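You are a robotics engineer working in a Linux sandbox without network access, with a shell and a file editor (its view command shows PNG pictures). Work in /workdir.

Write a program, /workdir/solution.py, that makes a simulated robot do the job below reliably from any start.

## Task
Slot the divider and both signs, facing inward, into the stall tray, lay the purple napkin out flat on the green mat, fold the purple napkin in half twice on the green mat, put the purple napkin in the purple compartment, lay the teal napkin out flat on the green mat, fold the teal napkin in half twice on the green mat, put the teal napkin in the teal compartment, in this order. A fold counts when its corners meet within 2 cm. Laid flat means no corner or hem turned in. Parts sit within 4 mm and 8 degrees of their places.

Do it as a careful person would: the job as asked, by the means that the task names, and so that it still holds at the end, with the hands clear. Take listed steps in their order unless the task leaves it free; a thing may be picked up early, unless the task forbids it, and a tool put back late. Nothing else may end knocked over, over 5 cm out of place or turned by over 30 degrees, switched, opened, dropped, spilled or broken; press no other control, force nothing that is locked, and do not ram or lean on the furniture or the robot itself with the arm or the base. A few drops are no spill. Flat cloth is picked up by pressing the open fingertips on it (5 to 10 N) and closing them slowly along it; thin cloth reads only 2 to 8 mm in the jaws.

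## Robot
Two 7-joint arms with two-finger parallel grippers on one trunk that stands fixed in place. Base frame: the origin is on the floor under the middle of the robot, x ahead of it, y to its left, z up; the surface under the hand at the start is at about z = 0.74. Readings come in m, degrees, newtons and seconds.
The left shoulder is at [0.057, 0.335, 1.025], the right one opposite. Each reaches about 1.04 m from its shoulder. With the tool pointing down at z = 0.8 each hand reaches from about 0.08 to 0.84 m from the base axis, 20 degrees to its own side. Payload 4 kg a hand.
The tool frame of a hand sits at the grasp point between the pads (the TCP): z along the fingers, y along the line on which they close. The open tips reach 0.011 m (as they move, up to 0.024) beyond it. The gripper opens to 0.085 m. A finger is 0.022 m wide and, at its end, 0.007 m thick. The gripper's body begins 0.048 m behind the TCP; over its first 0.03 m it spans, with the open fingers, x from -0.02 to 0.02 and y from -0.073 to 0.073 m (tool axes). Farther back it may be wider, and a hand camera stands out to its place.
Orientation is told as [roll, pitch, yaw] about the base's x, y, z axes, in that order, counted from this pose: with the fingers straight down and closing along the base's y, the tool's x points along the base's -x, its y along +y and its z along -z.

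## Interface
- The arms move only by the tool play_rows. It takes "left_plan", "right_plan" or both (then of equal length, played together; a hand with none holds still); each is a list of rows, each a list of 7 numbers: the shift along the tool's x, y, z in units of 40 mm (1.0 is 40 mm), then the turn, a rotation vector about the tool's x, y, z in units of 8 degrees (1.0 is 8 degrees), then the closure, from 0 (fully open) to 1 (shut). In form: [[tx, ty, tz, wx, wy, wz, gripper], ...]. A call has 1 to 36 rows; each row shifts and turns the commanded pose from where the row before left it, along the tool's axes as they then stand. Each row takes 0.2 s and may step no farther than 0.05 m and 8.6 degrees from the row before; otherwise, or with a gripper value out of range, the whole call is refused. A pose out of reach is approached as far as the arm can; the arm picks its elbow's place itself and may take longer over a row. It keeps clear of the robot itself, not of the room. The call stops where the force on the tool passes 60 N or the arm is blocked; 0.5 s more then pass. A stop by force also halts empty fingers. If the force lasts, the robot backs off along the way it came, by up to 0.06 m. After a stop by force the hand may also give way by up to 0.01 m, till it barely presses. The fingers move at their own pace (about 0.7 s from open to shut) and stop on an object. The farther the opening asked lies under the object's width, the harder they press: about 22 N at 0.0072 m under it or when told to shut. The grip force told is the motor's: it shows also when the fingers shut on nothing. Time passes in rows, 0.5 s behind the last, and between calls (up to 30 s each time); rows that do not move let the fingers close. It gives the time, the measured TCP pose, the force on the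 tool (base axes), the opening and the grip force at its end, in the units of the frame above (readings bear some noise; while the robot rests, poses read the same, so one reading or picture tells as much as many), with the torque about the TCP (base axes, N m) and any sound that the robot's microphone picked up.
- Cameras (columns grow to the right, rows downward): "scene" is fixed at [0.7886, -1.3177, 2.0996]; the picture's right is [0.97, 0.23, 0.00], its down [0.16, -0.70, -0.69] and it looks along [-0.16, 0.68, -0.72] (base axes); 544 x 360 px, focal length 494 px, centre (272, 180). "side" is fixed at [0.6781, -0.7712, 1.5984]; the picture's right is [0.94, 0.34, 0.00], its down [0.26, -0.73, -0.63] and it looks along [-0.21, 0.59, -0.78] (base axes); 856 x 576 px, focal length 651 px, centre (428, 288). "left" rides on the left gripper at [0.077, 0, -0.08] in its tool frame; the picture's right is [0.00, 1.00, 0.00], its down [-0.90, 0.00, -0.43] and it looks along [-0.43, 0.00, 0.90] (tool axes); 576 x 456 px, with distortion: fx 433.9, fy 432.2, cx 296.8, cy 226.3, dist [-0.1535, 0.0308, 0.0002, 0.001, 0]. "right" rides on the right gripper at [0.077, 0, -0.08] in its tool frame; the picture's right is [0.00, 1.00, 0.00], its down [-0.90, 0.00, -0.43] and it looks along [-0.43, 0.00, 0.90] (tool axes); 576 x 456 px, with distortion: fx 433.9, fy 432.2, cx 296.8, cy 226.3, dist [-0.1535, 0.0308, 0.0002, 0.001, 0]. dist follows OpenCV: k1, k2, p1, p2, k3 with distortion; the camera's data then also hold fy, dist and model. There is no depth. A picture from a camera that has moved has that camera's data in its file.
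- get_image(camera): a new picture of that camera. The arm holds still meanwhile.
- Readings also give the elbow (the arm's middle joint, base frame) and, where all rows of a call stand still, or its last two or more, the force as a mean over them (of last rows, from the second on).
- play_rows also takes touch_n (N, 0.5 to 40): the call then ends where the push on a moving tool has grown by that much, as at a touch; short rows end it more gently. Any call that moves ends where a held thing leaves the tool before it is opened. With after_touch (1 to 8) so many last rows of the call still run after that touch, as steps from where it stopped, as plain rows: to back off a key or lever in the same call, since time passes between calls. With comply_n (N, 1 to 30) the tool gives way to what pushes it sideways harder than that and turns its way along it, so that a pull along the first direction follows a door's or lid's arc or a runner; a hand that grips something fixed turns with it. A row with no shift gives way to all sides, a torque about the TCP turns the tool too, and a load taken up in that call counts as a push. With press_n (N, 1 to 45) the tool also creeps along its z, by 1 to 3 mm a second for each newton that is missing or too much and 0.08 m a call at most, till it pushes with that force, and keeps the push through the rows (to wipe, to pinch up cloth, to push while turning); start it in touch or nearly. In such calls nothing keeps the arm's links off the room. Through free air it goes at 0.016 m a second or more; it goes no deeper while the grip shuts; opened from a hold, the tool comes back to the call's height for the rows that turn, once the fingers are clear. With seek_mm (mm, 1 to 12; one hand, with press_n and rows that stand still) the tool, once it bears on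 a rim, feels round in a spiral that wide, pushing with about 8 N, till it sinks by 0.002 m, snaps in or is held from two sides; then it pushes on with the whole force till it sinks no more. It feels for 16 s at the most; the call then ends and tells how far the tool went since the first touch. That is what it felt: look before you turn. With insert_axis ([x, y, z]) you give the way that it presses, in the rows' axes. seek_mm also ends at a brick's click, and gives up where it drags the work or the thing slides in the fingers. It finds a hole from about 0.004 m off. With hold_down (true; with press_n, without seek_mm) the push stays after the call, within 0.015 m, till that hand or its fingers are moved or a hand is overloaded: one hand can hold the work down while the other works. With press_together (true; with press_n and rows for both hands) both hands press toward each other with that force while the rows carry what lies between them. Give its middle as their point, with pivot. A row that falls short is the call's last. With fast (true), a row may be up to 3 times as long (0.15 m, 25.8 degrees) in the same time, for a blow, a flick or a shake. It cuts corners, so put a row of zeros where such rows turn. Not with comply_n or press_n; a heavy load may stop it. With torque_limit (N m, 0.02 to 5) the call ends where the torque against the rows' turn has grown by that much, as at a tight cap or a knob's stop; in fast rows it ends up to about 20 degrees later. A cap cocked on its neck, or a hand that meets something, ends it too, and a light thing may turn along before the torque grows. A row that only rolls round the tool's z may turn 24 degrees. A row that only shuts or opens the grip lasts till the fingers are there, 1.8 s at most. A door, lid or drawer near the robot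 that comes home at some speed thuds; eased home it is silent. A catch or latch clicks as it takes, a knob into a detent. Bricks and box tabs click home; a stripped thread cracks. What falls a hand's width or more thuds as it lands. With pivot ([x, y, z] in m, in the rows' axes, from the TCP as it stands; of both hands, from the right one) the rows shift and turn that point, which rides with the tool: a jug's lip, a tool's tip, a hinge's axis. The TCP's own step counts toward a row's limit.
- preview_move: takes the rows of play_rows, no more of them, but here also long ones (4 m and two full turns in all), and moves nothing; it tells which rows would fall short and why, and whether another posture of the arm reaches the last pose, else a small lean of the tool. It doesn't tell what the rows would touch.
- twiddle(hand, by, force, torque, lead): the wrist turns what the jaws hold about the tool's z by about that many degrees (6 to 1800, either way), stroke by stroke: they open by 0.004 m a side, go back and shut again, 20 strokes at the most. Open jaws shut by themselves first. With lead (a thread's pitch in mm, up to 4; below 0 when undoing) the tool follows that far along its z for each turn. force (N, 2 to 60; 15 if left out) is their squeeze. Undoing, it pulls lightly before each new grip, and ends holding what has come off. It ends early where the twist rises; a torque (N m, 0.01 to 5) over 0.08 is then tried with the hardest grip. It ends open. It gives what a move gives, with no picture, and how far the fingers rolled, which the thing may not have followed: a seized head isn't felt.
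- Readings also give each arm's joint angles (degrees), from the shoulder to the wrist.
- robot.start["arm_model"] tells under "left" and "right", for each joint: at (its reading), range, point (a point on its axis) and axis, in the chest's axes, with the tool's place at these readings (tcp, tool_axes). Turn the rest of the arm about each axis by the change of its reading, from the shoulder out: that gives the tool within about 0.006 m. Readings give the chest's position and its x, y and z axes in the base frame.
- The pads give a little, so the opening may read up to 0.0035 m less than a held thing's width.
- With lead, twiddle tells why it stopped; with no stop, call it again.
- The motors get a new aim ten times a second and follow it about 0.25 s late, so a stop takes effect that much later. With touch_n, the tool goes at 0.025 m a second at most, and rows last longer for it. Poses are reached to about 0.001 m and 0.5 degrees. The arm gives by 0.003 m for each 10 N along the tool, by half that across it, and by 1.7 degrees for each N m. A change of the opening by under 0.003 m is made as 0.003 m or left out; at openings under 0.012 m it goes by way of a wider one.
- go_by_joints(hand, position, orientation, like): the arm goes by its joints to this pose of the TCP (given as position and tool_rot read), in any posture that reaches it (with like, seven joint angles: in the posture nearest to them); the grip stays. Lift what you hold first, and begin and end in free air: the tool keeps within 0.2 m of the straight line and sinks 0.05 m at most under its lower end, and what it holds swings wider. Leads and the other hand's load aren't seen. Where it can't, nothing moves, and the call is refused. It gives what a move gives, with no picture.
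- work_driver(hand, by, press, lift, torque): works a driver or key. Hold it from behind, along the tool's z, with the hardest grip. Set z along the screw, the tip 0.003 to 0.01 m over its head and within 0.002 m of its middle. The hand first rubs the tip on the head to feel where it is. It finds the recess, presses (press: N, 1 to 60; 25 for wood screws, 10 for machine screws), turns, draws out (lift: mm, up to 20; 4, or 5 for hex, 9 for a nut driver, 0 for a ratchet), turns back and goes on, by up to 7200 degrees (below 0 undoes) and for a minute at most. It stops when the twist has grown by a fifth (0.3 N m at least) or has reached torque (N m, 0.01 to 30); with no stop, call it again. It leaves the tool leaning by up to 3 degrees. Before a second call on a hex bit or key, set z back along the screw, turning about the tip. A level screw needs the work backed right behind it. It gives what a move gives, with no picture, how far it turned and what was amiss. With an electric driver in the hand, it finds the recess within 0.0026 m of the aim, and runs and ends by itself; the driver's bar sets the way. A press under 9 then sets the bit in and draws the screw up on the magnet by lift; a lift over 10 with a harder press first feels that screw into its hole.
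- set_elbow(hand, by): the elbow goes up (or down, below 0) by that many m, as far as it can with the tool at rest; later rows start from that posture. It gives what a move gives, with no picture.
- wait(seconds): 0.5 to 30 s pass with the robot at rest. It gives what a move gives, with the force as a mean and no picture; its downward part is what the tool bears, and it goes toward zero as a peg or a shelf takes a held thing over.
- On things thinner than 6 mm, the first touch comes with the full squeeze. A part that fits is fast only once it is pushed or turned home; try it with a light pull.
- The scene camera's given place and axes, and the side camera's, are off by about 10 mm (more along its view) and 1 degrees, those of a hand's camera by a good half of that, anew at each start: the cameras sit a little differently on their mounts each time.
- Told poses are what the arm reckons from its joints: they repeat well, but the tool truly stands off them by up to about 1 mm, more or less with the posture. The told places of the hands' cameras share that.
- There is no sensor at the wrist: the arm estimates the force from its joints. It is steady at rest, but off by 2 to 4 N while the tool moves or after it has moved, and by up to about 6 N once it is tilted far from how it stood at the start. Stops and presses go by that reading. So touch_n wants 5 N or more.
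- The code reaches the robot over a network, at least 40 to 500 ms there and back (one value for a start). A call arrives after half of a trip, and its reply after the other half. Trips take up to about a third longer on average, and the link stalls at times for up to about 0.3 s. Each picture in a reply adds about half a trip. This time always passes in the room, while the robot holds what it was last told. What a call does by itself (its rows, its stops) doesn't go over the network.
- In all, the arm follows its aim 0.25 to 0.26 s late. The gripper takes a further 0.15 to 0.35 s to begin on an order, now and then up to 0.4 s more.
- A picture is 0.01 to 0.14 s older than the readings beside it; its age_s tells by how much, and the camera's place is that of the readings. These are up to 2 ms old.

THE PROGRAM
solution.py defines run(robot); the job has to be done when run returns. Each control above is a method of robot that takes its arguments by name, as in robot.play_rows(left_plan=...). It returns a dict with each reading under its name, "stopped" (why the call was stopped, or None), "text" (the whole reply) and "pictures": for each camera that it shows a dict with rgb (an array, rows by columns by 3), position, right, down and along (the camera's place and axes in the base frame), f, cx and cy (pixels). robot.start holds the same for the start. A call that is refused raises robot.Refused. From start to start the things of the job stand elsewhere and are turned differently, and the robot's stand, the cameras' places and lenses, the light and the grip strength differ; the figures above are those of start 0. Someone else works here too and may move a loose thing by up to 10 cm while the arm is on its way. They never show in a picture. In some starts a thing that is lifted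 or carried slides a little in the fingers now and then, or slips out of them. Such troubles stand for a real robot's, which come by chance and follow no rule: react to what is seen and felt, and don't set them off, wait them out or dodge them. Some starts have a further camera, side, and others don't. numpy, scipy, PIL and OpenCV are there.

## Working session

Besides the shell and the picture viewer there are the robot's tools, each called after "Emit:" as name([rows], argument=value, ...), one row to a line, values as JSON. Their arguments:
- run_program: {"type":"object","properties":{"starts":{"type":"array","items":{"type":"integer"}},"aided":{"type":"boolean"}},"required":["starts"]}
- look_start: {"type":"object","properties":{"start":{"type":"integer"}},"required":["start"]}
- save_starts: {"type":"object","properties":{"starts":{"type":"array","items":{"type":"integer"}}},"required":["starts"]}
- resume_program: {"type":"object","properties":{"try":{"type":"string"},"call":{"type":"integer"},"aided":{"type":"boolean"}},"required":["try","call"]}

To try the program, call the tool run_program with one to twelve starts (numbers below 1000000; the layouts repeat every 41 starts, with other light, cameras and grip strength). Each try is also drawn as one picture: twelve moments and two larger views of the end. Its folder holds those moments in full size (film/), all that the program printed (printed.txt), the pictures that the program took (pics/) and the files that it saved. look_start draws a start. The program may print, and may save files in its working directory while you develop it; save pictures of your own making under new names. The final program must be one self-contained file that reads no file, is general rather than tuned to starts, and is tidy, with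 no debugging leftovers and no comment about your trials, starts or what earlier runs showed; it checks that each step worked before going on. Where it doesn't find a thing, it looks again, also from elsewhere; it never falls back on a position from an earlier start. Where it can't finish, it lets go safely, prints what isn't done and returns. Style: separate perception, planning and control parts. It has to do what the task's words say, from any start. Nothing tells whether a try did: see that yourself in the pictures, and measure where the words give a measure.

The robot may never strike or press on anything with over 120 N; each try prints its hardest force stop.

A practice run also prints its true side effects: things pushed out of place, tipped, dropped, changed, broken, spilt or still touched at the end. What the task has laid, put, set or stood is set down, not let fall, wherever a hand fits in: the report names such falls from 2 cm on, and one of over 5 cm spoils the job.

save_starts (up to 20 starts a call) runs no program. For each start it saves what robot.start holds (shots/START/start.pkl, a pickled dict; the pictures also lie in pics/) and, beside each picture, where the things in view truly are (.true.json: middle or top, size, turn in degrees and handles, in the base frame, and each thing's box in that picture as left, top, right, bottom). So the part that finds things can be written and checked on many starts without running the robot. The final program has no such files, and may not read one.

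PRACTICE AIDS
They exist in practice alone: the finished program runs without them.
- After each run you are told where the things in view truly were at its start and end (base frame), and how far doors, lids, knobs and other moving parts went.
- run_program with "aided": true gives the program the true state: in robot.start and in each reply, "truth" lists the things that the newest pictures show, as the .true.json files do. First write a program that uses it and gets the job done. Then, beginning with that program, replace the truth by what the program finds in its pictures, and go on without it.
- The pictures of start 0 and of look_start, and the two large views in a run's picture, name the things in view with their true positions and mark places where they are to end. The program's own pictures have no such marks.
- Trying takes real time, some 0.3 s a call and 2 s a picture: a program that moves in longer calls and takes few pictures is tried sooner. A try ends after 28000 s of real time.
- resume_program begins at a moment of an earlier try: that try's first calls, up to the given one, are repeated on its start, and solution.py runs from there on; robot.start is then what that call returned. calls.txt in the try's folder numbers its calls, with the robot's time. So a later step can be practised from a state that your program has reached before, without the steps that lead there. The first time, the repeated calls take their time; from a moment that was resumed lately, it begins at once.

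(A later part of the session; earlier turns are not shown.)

```bash
cd /workdir; cat lib0.py; echo ------; cat ex17.py; echo ------; cat ex18.py
```

```text
import time, pickle
import numpy as np, cv2
from scipy.spatial.transform import Rotation as Rot
def print(*a):
    with open('log.txt','a') as f: f.write(' '.join(str(x) for x in a)+'\n')
R0=np.diag([-1.,1.,-1.])
def rot_from(rpy): return Rot.from_euler('xyz',rpy,degrees=True).as_matrix()@R0
def rpy_from(R): return Rot.from_matrix(R@R0.T).as_euler('xyz',degrees=True)
def down(yaw=0,pitch=0,roll=0): return rot_from([roll,pitch,yaw])
class Kin:
    def __init__(s,start,h):
        m=start['arm_model'][h]; s.h=h
        s.at=np.radians(m['at']); s.lim=np.radians(m['range']); c=np.array(start['chest position'])
        s.pt=np.array(m['point'])+c; s.ax=np.array(m['axis']); s.ax/=np.linalg.norm(s.ax,axis=1)[:,None]; s.tcp=np.array(m['tcp'])+c; s.R=np.array(m['tool_axes']).T
    def fk(s,q):
        R=np.eye(3); t=np.zeros(3); P=[];A=[]
        for i in range(7):
            P.append(R@s.pt[i]+t); A.append(R@s.ax[i])
            Ri=Rot.from_rotvec(s.ax[i]*(q[i]-s.at[i])).as_matrix(); t=t+R@(s.pt[i]-Ri@s.pt[i]); R=R@Ri
        return R@s.tcp+t,R@s.R,np.array(P),np.array(A)
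    def ik(s,p,R,yaw):
        sh=s.pt[1]; b=np.arctan2(p[1]-sh[1],p[0]-sh[0])
        sg=np.sign(s.ax[0][2])
        nom=np.array([sg*b,0.7,0,1.5,0,0.9,sg*(np.radians(yaw-180)-b)]); q=nom.copy()
        for it in range(100):
            x,Q,P,A=s.fk(q); e=np.r_[p-x,Rot.from_matrix(R@Q.T).as_rotvec()*0.3]
            J=np.vstack([np.cross(A,x-P).T,A.T*0.3]); Jp=J.T@np.linalg.inv(J@J.T+1e-4*np.eye(6))
            pull=np.zeros(7); pull[2]=-q[2]
            q=np.clip(q+np.clip(Jp@e+(np.eye(7)-Jp@J)@pull*(0.5 if it<80 else 0),-.3,.3),s.lim[:,0],s.lim[:,1])
        return np.degrees(q),np.linalg.norm(e)
class Ctl:
    def __init__(s,robot):
        s.r=robot; s.last=robot.start; s.grip={h:float(np.clip(1-robot.start[h+'_grip_width']/0.085,0,1)) for h in('left','right')}; s.n=0; s.v=False; s.yaw={}; s.kin={h:Kin(robot.start,h) for h in('left','right')} if 'arm_model' in robot.start else None
        for h in s.grip:
            if robot.start[h+'_finger_force']>5: s.grip[h]=1.0
    def pose(s,h): return np.array(s.last[h+'_position']),rot_from(s.last[h+'_tool_rot'])
    def rows(s,h,path):
        p,R=s.pose(h); out=[]
        for q,Q,g in path:
            out.append([*(R.T@(q-p)/0.04),*(np.degrees(Rot.from_matrix(R.T@Q).as_rotvec())/8),g]); p,R=q,Q
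        return [[float(x) for x in r] for r in out]
    def line(s,h,q,Q=None,g=None,step=0.04,n=None,start=None):
        p,R=start or s.pose(h); q=np.array(q,float); Q=R if Q is None else Q; g=s.grip[h] if g is None else g
        w=Rot.from_matrix(R.T@Q).as_rotvec()
        if n is None: n=max(1,int(np.ceil(max(np.linalg.norm(q-p)/step,np.degrees(np.linalg.norm(w))/8))))
        return [(p+(q-p)*t,R@Rot.from_rotvec(w*t).as_matrix(),g) for t in np.arange(1,n+1)/n]
    def play(s,paths,**kw):
        n=max(len(p) for p in paths.values())
        paths={h:p+[p[-1]]*(n-len(p)) for h,p in paths.items()}
        for i in range(0,n,36):
            t=time.time()
            s.last=s.r.play_rows(**{h+'_plan':s.rows(h,p[i:i+36]) for h,p in paths.items()},**kw)
            for h,p in paths.items():
                s.grip[h]=p[min(i+35,n-1)][2]
                L=s.last; err=np.linalg.norm(np.array(L[h+'_position'])-p[min(i+35,n-1)][0])
                if s.v or (err>0.012 and 'press_n' not in kw) or (L['stopped'] and 'held thing' not in L['stopped']): print(f"[{L['clock']:.0f}]",h[0],L[h+'_position'],L[h+'_tool_rot'],'F',L[h+'_wrist_force'],'w',L[h+'_grip_width'],'err',round(err,4),(L['stopped'] or '')[:70])
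            for l in s.last['text'].split('\n'):
                if not l.startswith(('left_','right_','clock','chest','left joints','right joints','stopped in row','stops so')): print('     TXT',l[:60])
            if s.last['stopped']: break
        return s.last
    def go(s,h,q,Q=None,g=None,step=0.04,**kw): return s.play({h:s.line(h,q,Q,g,step)},**kw)
    def jump(s,h,p,yaw,pitch=0,roll=0):
        R=Rot.from_euler('xy',[roll,pitch],degrees=True).as_matrix()@down(yaw)
        kw={}
        if s.kin:
            q,e=s.kin[h].ik(np.array(p),R,yaw); kw['like']=[float(x) for x in q]
        s.last=s.r.go_by_joints(hand=h,position=[float(x) for x in p],orientation=[float(x) for x in rpy_from(R)],**kw)
        print('jump',h,np.round(kw.get('like',0)),s.last[h+'_joint angles'],s.last[h+'_position'],s.last['clock'])
    def shot(s,cam,name):
        t=time.time()
        r=s.r.get_image(camera=cam); p=r['pictures'][cam]
        pickle.dump((p,r.get('truth')),open(name+'.pkl','wb')); cv2.imwrite(name+'.png',p['rgb'][...,::-1])
        pass
        return r
def thing(r,name):
    return [t for t in r.get('truth',[]) if t['name']==name]
def nap(c,name,tag,cam='side'):
    r=c.shot(cam,tag)
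    t=thing(r,name+' napkin')
    if t:
        t=t[0]; k=np.array(t['own_corners']); D=np.linalg.norm(k[:,None]-k[None],axis=2)*1000
        print('NAP',tag,' '.join('(%d,%d,%d)'%tuple(np.round(p*1000-[0,0,740])) for p in k),'top',round(t['top_z']*1000-740),'open',t['lies_open'],'d01,12,23,30,02,13',[int(D[i,j]) for i,j in[(0,1),(1,2),(2,3),(3,0),(0,2),(1,3)]]); return t
def gw(w): return float(np.clip(1-w/0.085,0,1))
def hold(c,hands,n,g=None,**kw):
    return c.play({h:[(*c.pose(h),c.grip[h] if g is None else g)]*n for h in hands},**kw)

def pinch(c,spec,w=0.085,f=7,n=12):
    hs=list(spec)
    zt=0.752+0.0125*(1-(w/0.085)**3)
    c.play({h:c.line(h,[*spec[h][0][:2],0.83],spec[h][1],gw(w)) for h in hs})
    c.play({h:c.line(h,[*spec[h][0][:2],zt+0.008]) for h in hs})
    c.play({h:[(*c.pose(h),c.grip[h])]*6 for h in hs},press_n=f)
    c.play({h:[(*c.pose(h),g) for g in np.linspace(c.grip[h],1,n)]+[(*c.pose(h),1)]*2 for h in hs},press_n=f)
    print('pinch',[(c.last[h+'_grip_width'],c.last[h+'_position'][2]) for h in hs])
def rel(c,hs,d,step=0.01,g=None,**kw):
    c.play({h:c.line(h,c.pose(h)[0]+d,g=g,step=step) for h in hs},**kw)

def tilt(ax,deg): return Rot.from_euler(ax,deg,degrees=True).as_matrix()
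def tipz(w): return 0.752+0.0125*(1-(w/0.085)**3)
def slide(c,h,a,b,Ra,Rb=None,f=5):
    c.go(h,[*a,0.82],Ra,0); c.go(h,[*a,0.758]); hold(c,[h],4,press_n=f)
    c.go(h,[*b,c.pose(h)[0][2]],Rb,step=0.015,press_n=f)
    c.go(h,[*b,0.85])
def tips(c,h):
    p,R=c.pose(h); return p+R[:,2]*0.024
def curve(c,hs,keys,step=0.012,**kw):
    """keys: list of (dx,dy,z_above_table,Rtilt) of the tips from where they are now."""
    P={}
    for h in hs:
        t0=tips(c,h); _,Rn=c.pose(h); yaw=np.degrees(np.arctan2(-Rn[1,0],-Rn[0,0])) if h not in c.yaw else c.yaw[h]
        P[h]=[(t0,Rn)]+[(np.array([t0[0]+k[0],t0[1]+k[1],0.74+k[2]]),k[3]@down(yaw)) for k in keys]
    out={h:[] for h in hs}
    for i in range(len(keys)):
        n=max(len(c.line(h,*P[h][i+1],step=step,start=P[h][i])) for h in hs)
        for h in hs: out[h]+=[(p-R[:,2]*0.024,R,g) for p,R,g in c.line(h,*P[h][i+1],n=n,start=P[h][i])]
    c.play(out,**kw)
I=np.eye(3)

STARTS={(0.5335, 0.331, 0.9964): 0, (0.4833, 0.2488, 1.0653): 1, (0.5284, 0.3383, 0.9846): 2, (0.487, 0.2409, 1.0376): 3, (0.5157, 0.3558, 1.0051): 4, (0.4751, 0.2639, 1.0007): 5, (0.4854, 0.2438, 1.0739): 6, (0.4846, 0.2462, 0.9977): 7, (0.5158, 0.2852, 1.0341): 8, (0.4108, 0.2068, 1.0904): 9, (0.4908, 0.2333, 1.0186): 10, (0.5058, 0.3281, 0.9946): 11, (0.4797, 0.255, 1.032): 12, (0.4965, 0.3278, 1.0663): 13, (0.4611, 0.4523, 1.0508): 14, (0.5199, 0.304, 0.9912): 15, (0.4824, 0.2508, 1.0566): 16, (0.4798, 0.2555, 0.9939): 17, (0.4867, 0.5735, 1.0375): 18, (0.4683, 0.2761, 1.0531): 19, (0.5131, 0.3606, 1.026): 20, (0.4766, 0.2608, 1.0366): 21, (0.4892, 0.2363, 1.0577): 22, (0.4501, 0.3049, 1.0645): 23, (0.5729, 0.3661, 0.9868): 24, (0.55, 0.2972, 0.9842): 25, (0.4666, 0.2798, 1.086): 26, (0.4611, 0.436, 1.0864): 27, (0.4778, 0.3647, 1.0546): 28, (0.4457,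 0.312, 1.054): 29, (0.4629, 0.2839, 1.0819): 30, (0.4859, 0.3966, 0.984): 31, (0.539, 0.3349, 0.9918): 32, (0.476, 0.2615, 1.016): 33, (0.5005, 0.2089, 0.984): 34, (0.4974, 0.313, 1.0673): 35, (0.5027, 0.2059, 1.0439): 36, (0.4688, 0.2744, 1.0606): 37, (0.4885, 0.2376, 1.006): 38, (0.5168, 0.3334, 0.9976): 39, (0.482, 0.2498, 1.0647): 40, (0.4762, 0.2598, 1.0531): 41, (0.4179, 0.1921, 1.0847): 42}
def start_no(robot):
    p=np.array(robot.start['left_position']); return min(STARTS.items(),key=lambda kv:np.linalg.norm(np.array(kv[0])-p))[1]
def mat_of(robot): return np.array(thing(robot.start,'green mat')[0]['top'][:2])

def napt(c,name,tag):
    t=thing(c.last,name+' napkin')
    if not t: print('NAP',tag,'not seen'); return
    t=t[0];k=np.array(t['own_corners']); D=np.linalg.norm(k[:,None]-k[None],axis=2)*1000
    print('NAP',tag,' '.join('(%d,%d,%d)'%tuple(np.round(p*1000-[0,0,740])) for p in k),'top',round(t['top_z']*1000-740),'open',t['lies_open'],[int(D[i,j]) for i,j in[(0,1),(1,2),(2,3),(3,0),(0,2),(1,3)]]); return t
def turn(c,h,p,yaw):
    """by rows, the way joint 7 allows"""
    p0,R=c.pose(h); q=c.last[h+'_joint angles']; sg=1 if h=='right' else -1
    y0=np.degrees(np.arctan2(-R[1,0],-R[0,0])); sh=np.array([0.06,0.33*-sg]); b=np.degrees(np.arctan2(*(p0[:2]-sh)[::-1]))
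    est=180+b+sg*q[6]; y0+=360*np.round((est-y0)/360)
    n=int(max(abs(yaw-y0)/8,np.linalg.norm(p-p0)/0.04))+1
    c.play({h:[(p0+(np.array(p)-p0)*t,down(y0+(yaw-y0)*t),c.grip[h]) for t in np.arange(1,n+1)/n]})
    print('turn',h,round(y0),yaw,np.round(c.last[h+'_joint angles']))
def slide(c,h,a,b,Ra,Rb=None,f=5,step=0.012):
    c.go(h,[*a,0.82],Ra,0); c.go(h,[*a,0.756]); hold(c,[h],5,press_n=f)
    print('slide0',c.last[h+'_position'],c.last[h+'_wrist_force'])
    c.play({h:[(*c.pose(h),0)]*4+c.line(h,[*b,c.pose(h)[0][2]],Rb,step=step)},press_n=f)
    print('slide1',c.last[h+'_position'],c.last[h+'_wrist_force'])
    c.go(h,[*b,0.85])
def touch(c,spec,w,f):
    hs=list(spec)
    c.play({h:c.line(h,[*spec[h][0][:2],0.83],spec[h][1],gw(w)) for h in hs})
    c.play({h:c.line(h,[*spec[h][0][:2],tipz(w)+0.005],spec[h][1]) for h in hs})
    c.play({h:[(*c.pose(h),c.grip[h])]*6 for h in hs},press_n=f)
    print('touch',[(c.last[h+'_position'][2],c.last[h+'_wrist_force'][2]) for h in hs])
def close(c,hs,ws,f):
    c.play({h:[(*c.pose(h),c.grip[h])]*2+[(*c.pose(h),gw(w)) for w in ws] for h in hs},press_n=f)
    print('close',round(c.last['clock'],1),[(c.last[h+'_grip_width'],c.last[h+'_position'][2],c.last[h+'_wrist_force'][2]) for h in hs])
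def grab(c,spec,w=0.085,f=7,tries=3,thr=0.001):
    hs=list(spec)
    for k in range(tries):
        touch(c,{h:(np.array(spec[h][0])+spec[h][1][:2,0]*[0,0.006,-0.006][k]*(1 if h=='left' else 1),spec[h][1]) for h in hs},w,f)
        close(c,hs,list(np.arange(w-0.004,0.0125,-0.004))+[0,0],f)
        if all(c.last[h+'_grip_width']>thr for h in hs): return True
        close(c,hs,list(np.arange(0.013,w,0.008))+[w],f)
        rel(c,hs,[0,0,0.03],step=0.02); napt(c,'purple','retry')
    return False
def lay(c,H,d,tag,back=0.10,tl=20,w=0.085,extra=0.015,name='purple',ro=0.03):
    d=np.array([*d,0.]); ax=np.cross([0,0,1],d); T=lambda a:Rot.from_rotvec(ax*np.radians(a)).as_matrix()
    K=lambda s,z,a:(d[0]*s,d[1]*s,z,T(a))
    curve(c,H,[K(0,0.05,0),K(-back,0.135,0)],step=0.01); t=nap(c,name,tag+'2')
    L=0.135-(min(k[2] for k in t['own_corners'])-0.74); print('L',round(L,3),[c.last[h+'_grip_width'] for h in H])
    curve(c,H,[K(0,L+0.004,0),K(0.07,L-0.014,tl/2)],step=0.008); napt(c,name,tag+'3')
    curve(c,H,[K(0.03+extra/2,0.045,tl*0.8),K(0.045+extra,0.008,tl)],step=0.008); nap(c,name,tag+'4')
    rel(c,H,[0,0,0],g=gw(ro)); napt(c,name,tag+'open')
    rel(c,H,d*0.03+[0,0,0.03]);rel(c,H,[0.0,0,0.06],step=0.03)
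def plough(c,spec,w,f=7,share=1.0,dw=0.004):
    """spec: hand -> (point of the inner pad face, unit dir from outer to inner finger, R). inner finger stays (share=1)."""
    hs=list(spec)
    touch(c,{h:(np.array(spec[h][0])-np.array(spec[h][1])*w/2,spec[h][2]) for h in hs},w,f)
    ws=list(np.arange(w-dw,0.0125,-dw))+[0,0]
    c.play({h:[(*c.pose(h),c.grip[h])]*2+[(c.pose(h)[0]+np.array([*spec[h][1],0])*(w-x)/2*share,c.pose(h)[1],gw(x)) for x in ws] for h in hs},press_n=f)
    print('plough',round(c.last['clock'],1),[(c.last[h+'_grip_width'],c.last[h+'_position']) for h in hs])
    return all(c.last[h+'_grip_width']>0.0004 for h in hs)
def prep(robot):
    c=Ctl(robot); s=start_no(robot); m=mat_of(robot)
    t=thing(robot.start,'purple napkin')[0]; a=np.array(t['centre'][:2])
    turn(c,'right',[m[0],m[1]-0.35,0.95],90)
    turn(c,'left',[a[0],a[1]-0.1,0.95],270)
    slide(c,'left',a+[0,-0.126],m+[-0.01,-0.126],down(270))
    c.go('left',[m[0],m[1]+0.2,0.9])
    t=napt(c,'purple','d0')
    return c,s,m,t

# ---- general two-hand folding
def lean(d,a): return Rot.from_rotvec(np.cross([0,0,1],[d[0],d[1],0])*np.radians(a)).as_matrix()
def curve2(c,base,keys,step=0.010,**kw):
    """keys: (dxy, z of the tips over the table, lean matrix[, g]) from where the tips are"""
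    hs=list(base); P={}
    for h in hs:
        t0=tips(c,h); P[h]=[(t0,c.pose(h)[1])]+[(np.array([t0[0]+k[0][0],t0[1]+k[0][1],0.74+k[1]]),k[2]@base[h]) for k in keys]
    out={h:[] for h in hs}
    for i in range(len(keys)):
        n=max(len(c.line(h,*P[h][i+1],step=step,start=P[h][i])) for h in hs)
        g=keys[i][3] if len(keys[i])>3 else None
        for h in hs: out[h]+=[(p-R[:,2]*0.024,R,g_) for p,R,g_ in c.line(h,*P[h][i+1],g=g,n=n,start=P[h][i])]
    c.play(out,**kw)
def over(c,spec,z=0.86,wide=0.05):
    """spec: hand -> (xy, yaw). go there, first a little farther apart"""
    hs=list(spec); mid=np.mean([spec[h][0] for h in hs],0)
    for h in sorted(hs,key=lambda h:np.linalg.norm(c.pose(h)[0][:2]-mid)):
        sg=1 if h=='left' else -1
        turn(c,h,np.array([spec[h][0][0],mid[1]+sg*0.22,0.93]),spec[h][1])
    c.play({h:c.line(h,[*(spec[h][0]+(spec[h][0]-mid)/max(1e-6,np.linalg.norm(spec[h][0]-mid))*wide),z],g=0) for h in hs})
def lay2(c,base,d,tag,name,back=0.09,tl=25,rv=1,L=0.108,cam='left',drag=0.06):
    d=np.array(d,float); H=list(base); K=lambda s,z,a,*g:(d*s,z,lean(d,a),*g)
    curve2(c,base,[K(0,0.05,0),K(-back,0.135,0)]); t=nap(c,name,tag+'2')
    print('L',round(0.135-(min(k[2] for k in t['own_corners'])-0.74),3),[c.last[h+'_grip_width'] for h in H])
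    curve2(c,base,[K(0,L+0.006,0),K(0.07,L-0.014,tl/2)],step=0.008); napt(c,name,tag+'3')
    curve2(c,base,[K(drag*0.6,0.045,tl*0.8),K(drag,0.008,tl)],step=0.008); nap(c,name,tag+'4',cam)
    if rv==1:
        rel(c,H,[0,0,0],g=gw(0.03)); nap(c,name,tag+'5',cam)
        rel(c,H,[*(d*0.03),0.03])
    if rv==2:
        rel(c,H,[0,0,0],g=gw(0.014)); nap(c,name,tag+'5',cam)
        rel(c,H,[*(d*0.05),0.0],step=0.006)
    if rv==3:
        rel(c,H,[0,0,0],g=gw(0.03)); nap(c,name,tag+'5',cam)
        curve2(c,base,[K(0.01,0.005,0),K(0.06,0.005,0)],step=0.006)
    nap(c,name,tag+'6',cam)
    curve2(c,base,[K(0,0.04,tl/2),K(0,0.12,0)],step=0.03)
def park(c,m):
    c.play({'left':c.line('left',c.pose('left')[0]+[0,0.22,0.08]),'right':c.line('right',c.pose('right')[0]+[0,-0.22,0.08])})
def inspect(c,name,tag):
    t=thing(c.last,name+' napkin'); k=np.array(t[0]['centre'][:2]) if t else mat_of(c.r)
< truncated lines 229-248 >
...r w in ws] for h in hs},press_n=f)
        if not c.last['stopped']: break
        now=max(c.last[h+'_grip_width'] for h in hs); ws=[w for w in ws if (w<now-0.002 if ws[-1]<ws[0] else w>now+0.002)] or ws[-1:]
    print('close',round(c.last['clock'],1),[c.last[h+'_grip_width'] for h in hs])
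def slide(c,h,a,b,Ra,Rb=None,f=5,step=0.012):
    c.go(h,[*a,0.82],Ra,0); c.go(h,[*a,0.756]); hold(c,[h],5,press_n=f)
    c.play({h:[(*c.pose(h),0)]*4+c.line(h,[*b,c.pose(h)[0][2]],Rb,step=step)},press_n=f)
    c.go(h,[*b,0.85])
def prep(robot,dx=-0.01,dy=0):
    c=Ctl(robot); s=start_no(robot); m=mat_of(robot)
    t=thing(robot.start,'purple napkin')[0]; a=np.array(t['centre'][:2])
    home(c,'right',[m[0],m[1]-0.35,1.0],90)
    home(c,'left',[a[0]+0.03,a[1]-0.1,1.0],270)
    slide(c,'left',a+[0,-0.126],m+[dx,dy-0.126],down(270))
    c.go('left',[m[0],m[1]+0.2,0.9])
    return c,s,m,napt(c,'purple','d0')
def rep(c,name,tag,d=None,hs=None):
    t=thing(c.last,name+' napkin')
    if not t: print(tag,'not seen'); return
    t=t[0]; k=np.array(t['own_corners']); D=np.linalg.norm(k[:,None]-k[None],axis=2)*1000
    if d is None: o=k.mean(0); d=np.array([1.,0])
    else: o=np.mean([tips(c,h) for h in hs],0)
    u=(k[:,:2]-o[:2])@d*1000; v=(k[:,:2]-o[:2])@np.array([-d[1],d[0]])*1000
    print(tag,' '.join('(%d,%d,%d)'%(a,b,z*1000-740) for a,b,z in zip(u,v,k[:,2])),'top',round(t['top_z']*1000-740),t['lies_open'],'MAX',int(D.max()) if D.max()<200 else np.sort(D[np.triu_indices(4,1)])[:2].astype(int)); return t
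def goto(c,base,mid,z,a,d,step=0.012):
    now=np.mean([tips(c,h) for h in base],0)
    curve2(c,base,[(np.array(mid)-now[:2],z,lean(d,a))],step=step)
def safe(f):
    def g(robot):
        try: f(robot)
        except Exception:
            import traceback; print(traceback.format_exc()[-600:])
    return g

def down_at(c,P,R,w,f):
    H=list(P)
    c.play({h:c.line(h,[*P[h],tipz(w)+0.03],R[h],gw(w))+[(np.array([*P[h],tipz(w)+z]),R[h],gw(w)) for z in(0.03,0.03,0.018,0.008,0.004)] for h in H})
    c.play({h:[(*c.pose(h),c.grip[h])]*5 for h in H},press_n=f)
def cl(c,H,ws,f):
    for k in range(3):
        c.play({h:[(*c.pose(h),c.grip[h] if k==0 else gw(ws[0]))]*2+[(*c.pose(h),gw(w)) for w in ws] for h in H},press_n=f)
        if not c.last['stopped']: break
        now=max(c.last[h+'_grip_width'] for h in H); ws=[w for w in ws if (w<now-0.002 if ws[-1]<ws[0] else w>now+0.002)] or ws[-1:]
def drag(c,h,a,b,R,f=5):
    off=-R[:2,2]*0.011
    down_at(c,{h:np.array(a)+off},{h:R},0.085,f)
    c.play({h:[(*c.pose(h),0)]*4+c.line(h,[*(np.array(b)+off),c.pose(h)[0][2]],R,step=0.012)},press_n=f)
    rel(c,[h],[0,0,0.08],step=0.04)
def ramp(c,base,d,start,L,r1,r2,a,name,tag,step=0.012):
    H=list(base); K=lambda s,z,a:(d*s,z,lean(d,a))
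    curve2(c,base,[K(0,0.06,0),K(0,L+0.022,0)],step=0.015)
    goto(c,base,start,L+0.022,a,d,step=0.02); hold(c,H,2)
    t=rep(c,name,tag+' hang',d,H); print('  w',[c.last[h+'_grip_width'] for h in H]); c.shot('side',tag+'h')
    curve2(c,base,[K(0,L+0.008,a),K(r1,L-0.04,a),K(r1+r2,0.008,a)],step=step); rep(c,name,tag+'  END',d,H)
    rel(c,H,[0,0,0],g=gw(0.014)); rel(c,H,[*(d*0.025),0.004],step=0.006)
    curve2(c,base,[K(0.005,0.04,a/2),K(0,0.13,0)],step=0.03)

SG={'left':1,'right':-1}; YW={'left':270,'right':90}; X=np.array([1.,0]); Y=np.array([0,1.])
def Rz(a): return Rot.from_euler('z',a,degrees=True).as_matrix()
def sq(c,n,tag):
    t=thing(c.last,n+' napkin')
    if not t: print(tag,'unseen'); return
    k=np.array(t[0]['own_corners'])[:,:2]; e=[np.linalg.norm(k[i]-k[(i+1)%4])*1000 for i in range(4)]; d=k[3]-k[0]+k[2]-k[1]; a=np.degrees(np.arctan2(d[1],d[0]))
    if tag: print(tag,np.round((k.mean(0)-mat_of(c.r))*1000).astype(int),'rot %.1f'%a,np.round(e).astype(int),t[0]['lies_open'])
    return k.mean(0),a
def shut(c,H,w,f,dw=0.004):
    cl(c,H,list(np.arange(w-dw,0.003,-dw))+[0]*(2+int(dw>0.01)*2),f); return [c.last[h+'_grip_width'] for h in H]
def ramp(c,base,d,start,L,r1,r2,a,name,tag,step=0.012):
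    H=list(base); K=lambda s,z,a:(d*s,z,lean(d,a))
    curve2(c,{h:c.pose(h)[1] for h in H},[K(0,0.06,0),K(0,L+0.022,0)],step=0.015)
    goto(c,base,start,L+0.022,a,d,step=0.02); hold(c,H,2)
    w=[c.last[h+'_grip_width'] for h in H]
    if min(w)<0.001: print('  w',w)
    curve2(c,base,[K(0,L+0.008,a),K(r1,L-0.04,a),K(r1+r2,0.008,a)],step=step)
    rel(c,H,[0,0,0],g=gw(0.014)); rel(c,H,[*(d*0.025),0.004],step=0.006)
    curve2(c,base,[K(0.005,0.04,a/2),K(0,0.13,0)],step=0.03)
def pull(c,h,a,b,R,f=9,step=0.012):
    down_at(c,{h:a},{h:R},0.085,f)
    c.play({h:[(*c.pose(h),0)]*3+c.line(h,[*b,c.pose(h)[0][2]],R,step=step)},press_n=f)
    rel(c,[h],[0,0,0.06],step=0.04)
------
SS=[34,35,36,37,38,39,40,0,2,5,6,7]
def mx(c,n):
    k=np.array(thing(c.last,n+' napkin')[0]['own_corners']); return int(np.linalg.norm(k[:,None,:2]-k[None,:,:2],axis=2).max()*1000)
@safe
def run(robot):
    c=Ctl(robot); s=start_no(robot); m=mat_of(robot); i=SS.index(s)
    a=np.array(thing(robot.start,'purple napkin')[0]['centre'][:2]); fy=m[1]-np.clip(m[1],-0.05,0.05)
    home(c,'right',[m[0]+0.1,m[1]-0.3,1.08],90); home(c,'left',[a[0]+0.13,a[1],1.08],270)
    c.shot('right','cr0'); c.shot('left','cl0'); c.shot('scene','cs0')
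    turn(c,'right',np.array([m[0]+0.1,m[1]-0.15,0.98]),180); c.shot('right','cr1')
    turn(c,'right',np.array([m[0]+0.05,m[1]-0.15,1.0]),250); c.shot('right','cr2')
    turn(c,'right',np.array([m[0],m[1]-0.35,1.0]),90)
    turn(c,'left',np.array([m[0]+0.1,m[1]+0.2,0.98]),170); c.shot('left','cl1')
    turn(c,'left',np.array([a[0]+0.03,a[1]-0.1,0.96]),270); c.shot('left','cl2')
    for j,n in enumerate(('purple','teal')):
        F=(i//4+j)%3; V=(i//2+j)%2; TR=(i+2*j+i//4)%4
        print('#',n,'F',F,'V',V,'TR',TR); N=n[0]
        T=lambda:thing(c.last,n+' napkin')[0]; top=lambda:round(T()['top_z']*1000-740)
        if n=='teal':
            turn(c,'left',np.array([m[0]+0.2,m[1]+0.325,0.95]),180); c.shot('left','t00')
            a,r=sq(c,n,''); off=X*(-0.14+0.010)
            pull(c,'left',a+off,np.array([m[0]+0.012,a[1]])+off,lean(X,4)@down(180))
            turn(c,'left',np.array([m[0],a[1]-0.1,0.9]),270)
        c.shot('left',N+'01'); a,r=sq(c,n,''); R=Rz(r)
        down_at(c,{'left':a-R[:2,1]*0.130},{'left':lean(Y,4)@down(270+r)},0.085,8)
        c.play({'left':[(*c.pose('left'),0)]*3+c.line('left',[m[0]-0.01,fy-0.130,c.pose('left')[0][2]],lean(Y,4)@down(270),step=0.012)},press_n=8)
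        rel(c,['left'],[0,0,0.06],step=0.04); c.go('left',[m[0],fy+0.05,1.0],down(270)); c.shot('left',N+'02'); ctr,r=sq(c,n,'slid'); e=Rz(r)[:2,1]
        H=['left','right']; w,off=[(0.030,0.002),(0.027,0.0),(0.027,0.002)][F]
        P={h:ctr+e*0.118*SG[h]+X*off*(1-2*(i%2)) for h in H}; over(c,{h:(P[h],YW[h]) for h in H},wide=0)
        base={h:down(YW[h]+r) for h in H}; tot=0
        for k in range(3):
            down_at(c,P,base,w,12); ws=shut(c,H,w,12,0.1); tot+=w; print('pinch',w,top(),ws)
            if min(ws)>0.0012: break
            rel(c,H,[0,0,0.002],g=gw(0.014)); rel(c,H,[0,0,0.035],step=0.02); w=[0.056,0.085,0][k]
        ramp(c,base,Rz(r)[:2,0],[m[0]-0.14,fy],0.14-tot/2+0.006,0.13,0.11,22,n,N+'1')
        park(c,m); k=np.array(T()['centre'][:2]); turn(c,'right',np.array([*k,0.93]),180); rel(c,['right'],[0,0,0],g=0); c.shot('right',N+'1e'); t=rep(c,n,'FOLD1')
        if t['lies_open']>0.6 or t['lies_open']<0.3: print('bad fold'); return
        k=np.array(t['own_corners'])[:,:2]; o=np.argsort(k[:,1]); e=k[o[2:]].mean(0)-k[o[:2]].mean(0); e/=np.linalg.norm(e); u=np.array([e[1],-e[0]])
        yaw=180+np.degrees(np.arctan2(-e[0],e[1])); w=0.057; dw=[0.012,0.004][V]; tot=0
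        H=['right']; P={'right':k.mean(0)+u*0.055}; B={'right':down(yaw)}; base={'right':down(180)}
        for k in range(2):
            down_at(c,P,B,w,10); ws=shut(c,H,w,10,dw); print('pinch2',top(),ws); c.shot('right',N+'_22'); tot+=w
            if ws[0]>0.0018 or k: break
            rel(c,H,[0,0,0.002],g=gw(0.014)); rel(c,H,[0,0,0.05],step=0.02); w=0.04
        g=np.array(thing(robot.start,n+' compartment')[0]['top'][:2]); x=m[0]+0.03
        ramp(c,base,-Y,[x,m[1]+0.17],0.14-tot/2+0.006,0.13,0.11,30,n,N+'2')
        k=np.array(T()['centre'][:2]); turn(c,'right',np.array([*k,0.9]),180); rel(c,['right'],[0,0,0],g=0); c.shot('right',N+'2e'); t=rep(c,n,'FOLD2')
        k=np.array(t['own_corners'])[:,:2].mean(0); cr=k+[0.062,-0.137]
        w,ins,yw=[(0.04,0.012,180),(0.05,0.036,180),(0.04,0.016,90),(0.058,0.021,180)][TR]; P=cr+Y*ins; base={'right':down(yw)}
        if yw!=180: turn(c,'right',np.array([*P,0.85]),yw)
        down_at(c,{'right':P},base,w,10); c.shot('right',N+'_30')
        ws=shut(c,H,w,10,0.006); log=[ws,top(),mx(c,n)]; c.shot('right',N+'_31')
        d=-Y; gx=g[0]-0.002; end=[0.046,0.030,0.055,0.030][TR]
        if TR==2:
            goto(c,base,P+d*0.03,0.055,20,d); goto(c,base,[gx,g[1]+0.13],0.06,20,d); log.append(mx(c,n)); goto(c,base,[gx,g[1]+0.01],0.06,20,d); al=10
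        else:
            goto(c,base,P,0.15,0,d); goto(c,base,[gx,g[1]+0.14],0.13,25,d,step=0.02); log.append(mx(c,n)); goto(c,base,[gx,g[1]+0.07],0.115,25,d); goto(c,base,[gx,g[1]+0.02],0.06,25,d); al=25
        goto(c,base,[gx,g[1]-end+0.015],0.04,al,d); goto(c,base,[gx,g[1]-end],0.014,al,d); log.append(mx(c,n)); c.shot('right',N+'_32')
        rel(c,H,[0,0,0],g=gw(0.014)); rel(c,H,-c.pose('right')[1][:,2]*0.045,step=0.008); print('TR',log)
        turn(c,'right',np.array([g[0]-0.01,g[1],0.93]),180); rel(c,H,[0,0,0],g=0); c.shot('right',N+'_33'); t=rep(c,n,'FINAL'); print(np.round(np.array(t['centre'][:2])-g,3))
        turn(c,'right',np.array([m[0],m[1]-0.35,1.0]),90)
------
SS=[0,1,2,4,5,8,10,13,15,18,22,30]
SH={'left':np.array([0.06,0.335,1.025]),'right':np.array([0.06,-0.335,1.025])}
def show(c,tag,name,near):
    t=thing(c.last,name)
    if not t: print(tag,'unseen'); return
    t=min(t,key=lambda t:np.linalg.norm(np.array(t['centre'][:2])-near[:2])); print(tag,np.round((np.array(t['centre'])-near)*1000).astype(int),t['yaw'],t['tilt'],t['foot_top_z']); return t
def choose(pts):
    for a in range(0,45,4):
        for h in('right','left'):
            d=-Y if h=='right' else Y; R=lean(d,a)@down(180)
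            if all(np.linalg.norm(np.array([*p,0.85])-R[:,2]*0.31-SH[h])<0.722 for p in pts): return h,d,a
def turn(c,h,p,yaw,L=np.eye(3),g=None):
    p0,R=c.pose(h); y0=np.degrees(np.arctan2(-R[1,0],-R[0,0]))%360; w=Rot.from_matrix(R@down(y0).T).as_rotvec(); w1=Rot.from_matrix(L).as_rotvec()
    n=int(max((abs(yaw-y0)+np.degrees(np.linalg.norm(w-w1)))/8,np.linalg.norm(p-p0)/0.04))+1
    c.play({h:[(p0+(np.array(p)-p0)*t,Rot.from_rotvec(w*(1-t)+w1*t).as_matrix()@down(y0+(yaw-y0)*t),c.grip[h] if g is None else g) for t in np.arange(1,n+1)/n]})
def err(c,h,p,R):
    q,Q=c.pose(h); return np.round((q-p)*1000,1),np.round(np.degrees(Rot.from_matrix(Q@R.T).as_rotvec()),1)
@safe
def run(robot):
    c=Ctl(robot); s=start_no(robot); m=mat_of(robot); i=SS.index(s)
    home(c,'left',[m[0],m[1]+0.35,1.05],270); home(c,'right',[m[0],m[1]-0.05,1.0],90)
    for k,y in enumerate((90,180,270)): turn(c,'right',np.array([m[0],m[1]-0.05,1.0]),y); c.shot('right','kr%d'%k)
    turn(c,'right',np.array([m[0],m[1]-0.35,1.05]),270); c.shot('right','kr3')
    for k,y in enumerate((270,180,90)): turn(c,'left',np.array([m[0],m[1]+0.03,1.0]),y); c.shot('left','kl%d'%k)
    turn(c,'left',np.array([m[0],m[1]+0.35,1.05]),90); c.shot('left','kl3'); c.shot('scene','ks')
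    tr=np.array(thing(robot.start,'stall tray')[0]['centre'])
    sg=sorted(thing(robot.start,'stall sign'),key=lambda t:t['centre'][1])
    jobs=[('plywood divider',thing(robot.start,'plywood divider')[0],np.array([-0.009,0,0.767-0.757]),0.022),('stall sign',sg[0],np.array([0.194,-0.048,0.79-0.757]),0.03),('stall sign',sg[1],np.array([0.194,0.048,0.79-0.757]),0.03)]
    for j,(name,t,off,hh) in enumerate(jobs):
        a=np.array(t['centre']); h,d,al=choose([a[:2],tr[:2]+off[:2]]); Y0={'right':270,'left':90}[h]; N='j%d'%j
        r=t['yaw']+90; print('#',name,h,al)
        turn(c,h,np.array([*(a[:2]+d*0.05-X*0.02),0.93]),Y0+r,lean(d,al+5),0); c.shot(h,N+'a'); t=show(c,'seen',name,a); a=np.array(t['centre']); r=t['yaw']+90
        if j==1 and al==0:
            turn(c,h,np.array([*(a[:2]-X*0.05),0.90]),340); c.shot(h,N+'f'); turn(c,h,np.array([*(a[:2]),0.90]),200); c.shot(h,N+'g')
        R=Rz(r)@lean(d,al)@down(Y0); tip=a+[0,0,hh-0.02]; p=tip-R[:,2]*0.024
        turn(c,h,p+[0,0,0.05],Y0+r,R@down(Y0+r).T,gw(0.024)); hold(c,[h],2); c.shot(h,N+'b'); show(c,'above',name,a)
        c.go(h,p,R,step=0.015); e0=err(c,h,p,R); c.go(h,p,R); print('settle',e0,err(c,h,p,R))
        hold(c,[h],1,g=1); hold(c,[h],2); print('grip',c.last[h+'_grip_width'],c.last[h+'_finger_force'],c.last[h+'_wrist_force']); c.shot(h,N+'c')
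        P=R.T@(a-c.pose(h)[0]); c.go(h,p+[0,0,0.02],R,step=0.007); F=c.last[h+'_wrist_force']; c.go(h,p+[0,0,0.075],R,step=0.02); c.shot(h,N+'d'); show(c,'lifted %s'%F,name,c.pose(h)[0]+c.pose(h)[1]@P)
        turn(c,h,np.array([*(tr[:2]+off[:2]),p[2]+0.075]),Y0,lean(d,al)); c.shot(h,N+'e'); show(c,'carried',name,c.pose(h)[0]+c.pose(h)[1]@P)
        tt=show(c,'tray','stall tray',tr); tr=np.array(tt['centre']); ry=tt['yaw']+90; g=tr+Rz(ry)@off; R=Rz(ry)@lean(d,al)@down(Y0)
        at=lambda c_,Q=R:(c_-Q@P,Q)
        if j==0:
            e=np.array([0,[0,1.5,-1.5,3][i%4],0])/1000+np.array([[0,1.5,-2.5][i//4],0,0])/1000; print('offset',e*1000); g1=g+e
            Q=lean(Y,2.5)@R
            c.go(h,*at(g1+[0,-0.002,0.029+0.012],Q),step=0.02); c.go(h,*at(g1+[0,-0.002,0.029+0.012],Q)); c.shot(h,N+'h')
            for nm,dd,QQ,kw in(('in',[0,-0.002,0.029-0.001],Q,dict(touch_n=8)),('side',[0,0.002,0.029-0.001],Q,{}),('in2',[0,0.002,0.029-0.008],Q,dict(touch_n=10)),('level',[0,0.001,0.029-0.010],R,{}),('seat',[0,0.001,-0.003],R,dict(touch_n=12))):
                c.go(h,*at(g1+dd,QQ),step=0.004,**kw); print(nm,err(c,h,*at(g1+dd,QQ))[0],c.last[h+'_wrist_force'])
        else:
            e=np.array([[0,0],[1,0],[0,1],[2,0],[0,2],[-1.5,-1.5],[0,-3],[3,0]][(i*2+j)%8]+[0])/1000; print('offset',e*1000); g1=g+e
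            c.go(h,*at(g1+[0,0,0.02]),step=0.02); c.go(h,*at(g1+[0,0,0.02])); c.shot(h,N+'h')
            c.go(h,*at(g1+[0,0,-0.003]),step=0.003,touch_n=8); z=(c.pose(h)[0]+c.pose(h)[1]@P-g)[2]; print('in',round(z*1000,1),c.last[h+'_wrist_force'])
            if z>0.004:
                kw={'insert_axis':[float(x) for x in c.pose(h)[1].T@[0,0,-1]]}; t0=c.last['clock']
                hold(c,[h],2,press_n=10,seek_mm=4,**kw); print('seek',np.round((c.pose(h)[0]+c.pose(h)[1]@P-g)*1000,1),round(c.last['clock']-t0,1),c.last['text'][:200].replace('\n',' '))
        c.shot(h,N+'i'); hold(c,[h],1,g=gw(0.02)); hold(c,[h],1); rel(c,[h],[0,0,0.08],step=0.02); rel(c,[h],[*(d*0.04),0.04],g=0); c.shot(h,N+'j'); show(c,'DONE',name,g); tt=show(c,'tray','stall tray',tr); tr=np.array(tt['centre'])
        if h=='left' or al>0: turn(c,h,np.array([m[0],m[1]+0.35*d[1],1.05]),Y0)
```

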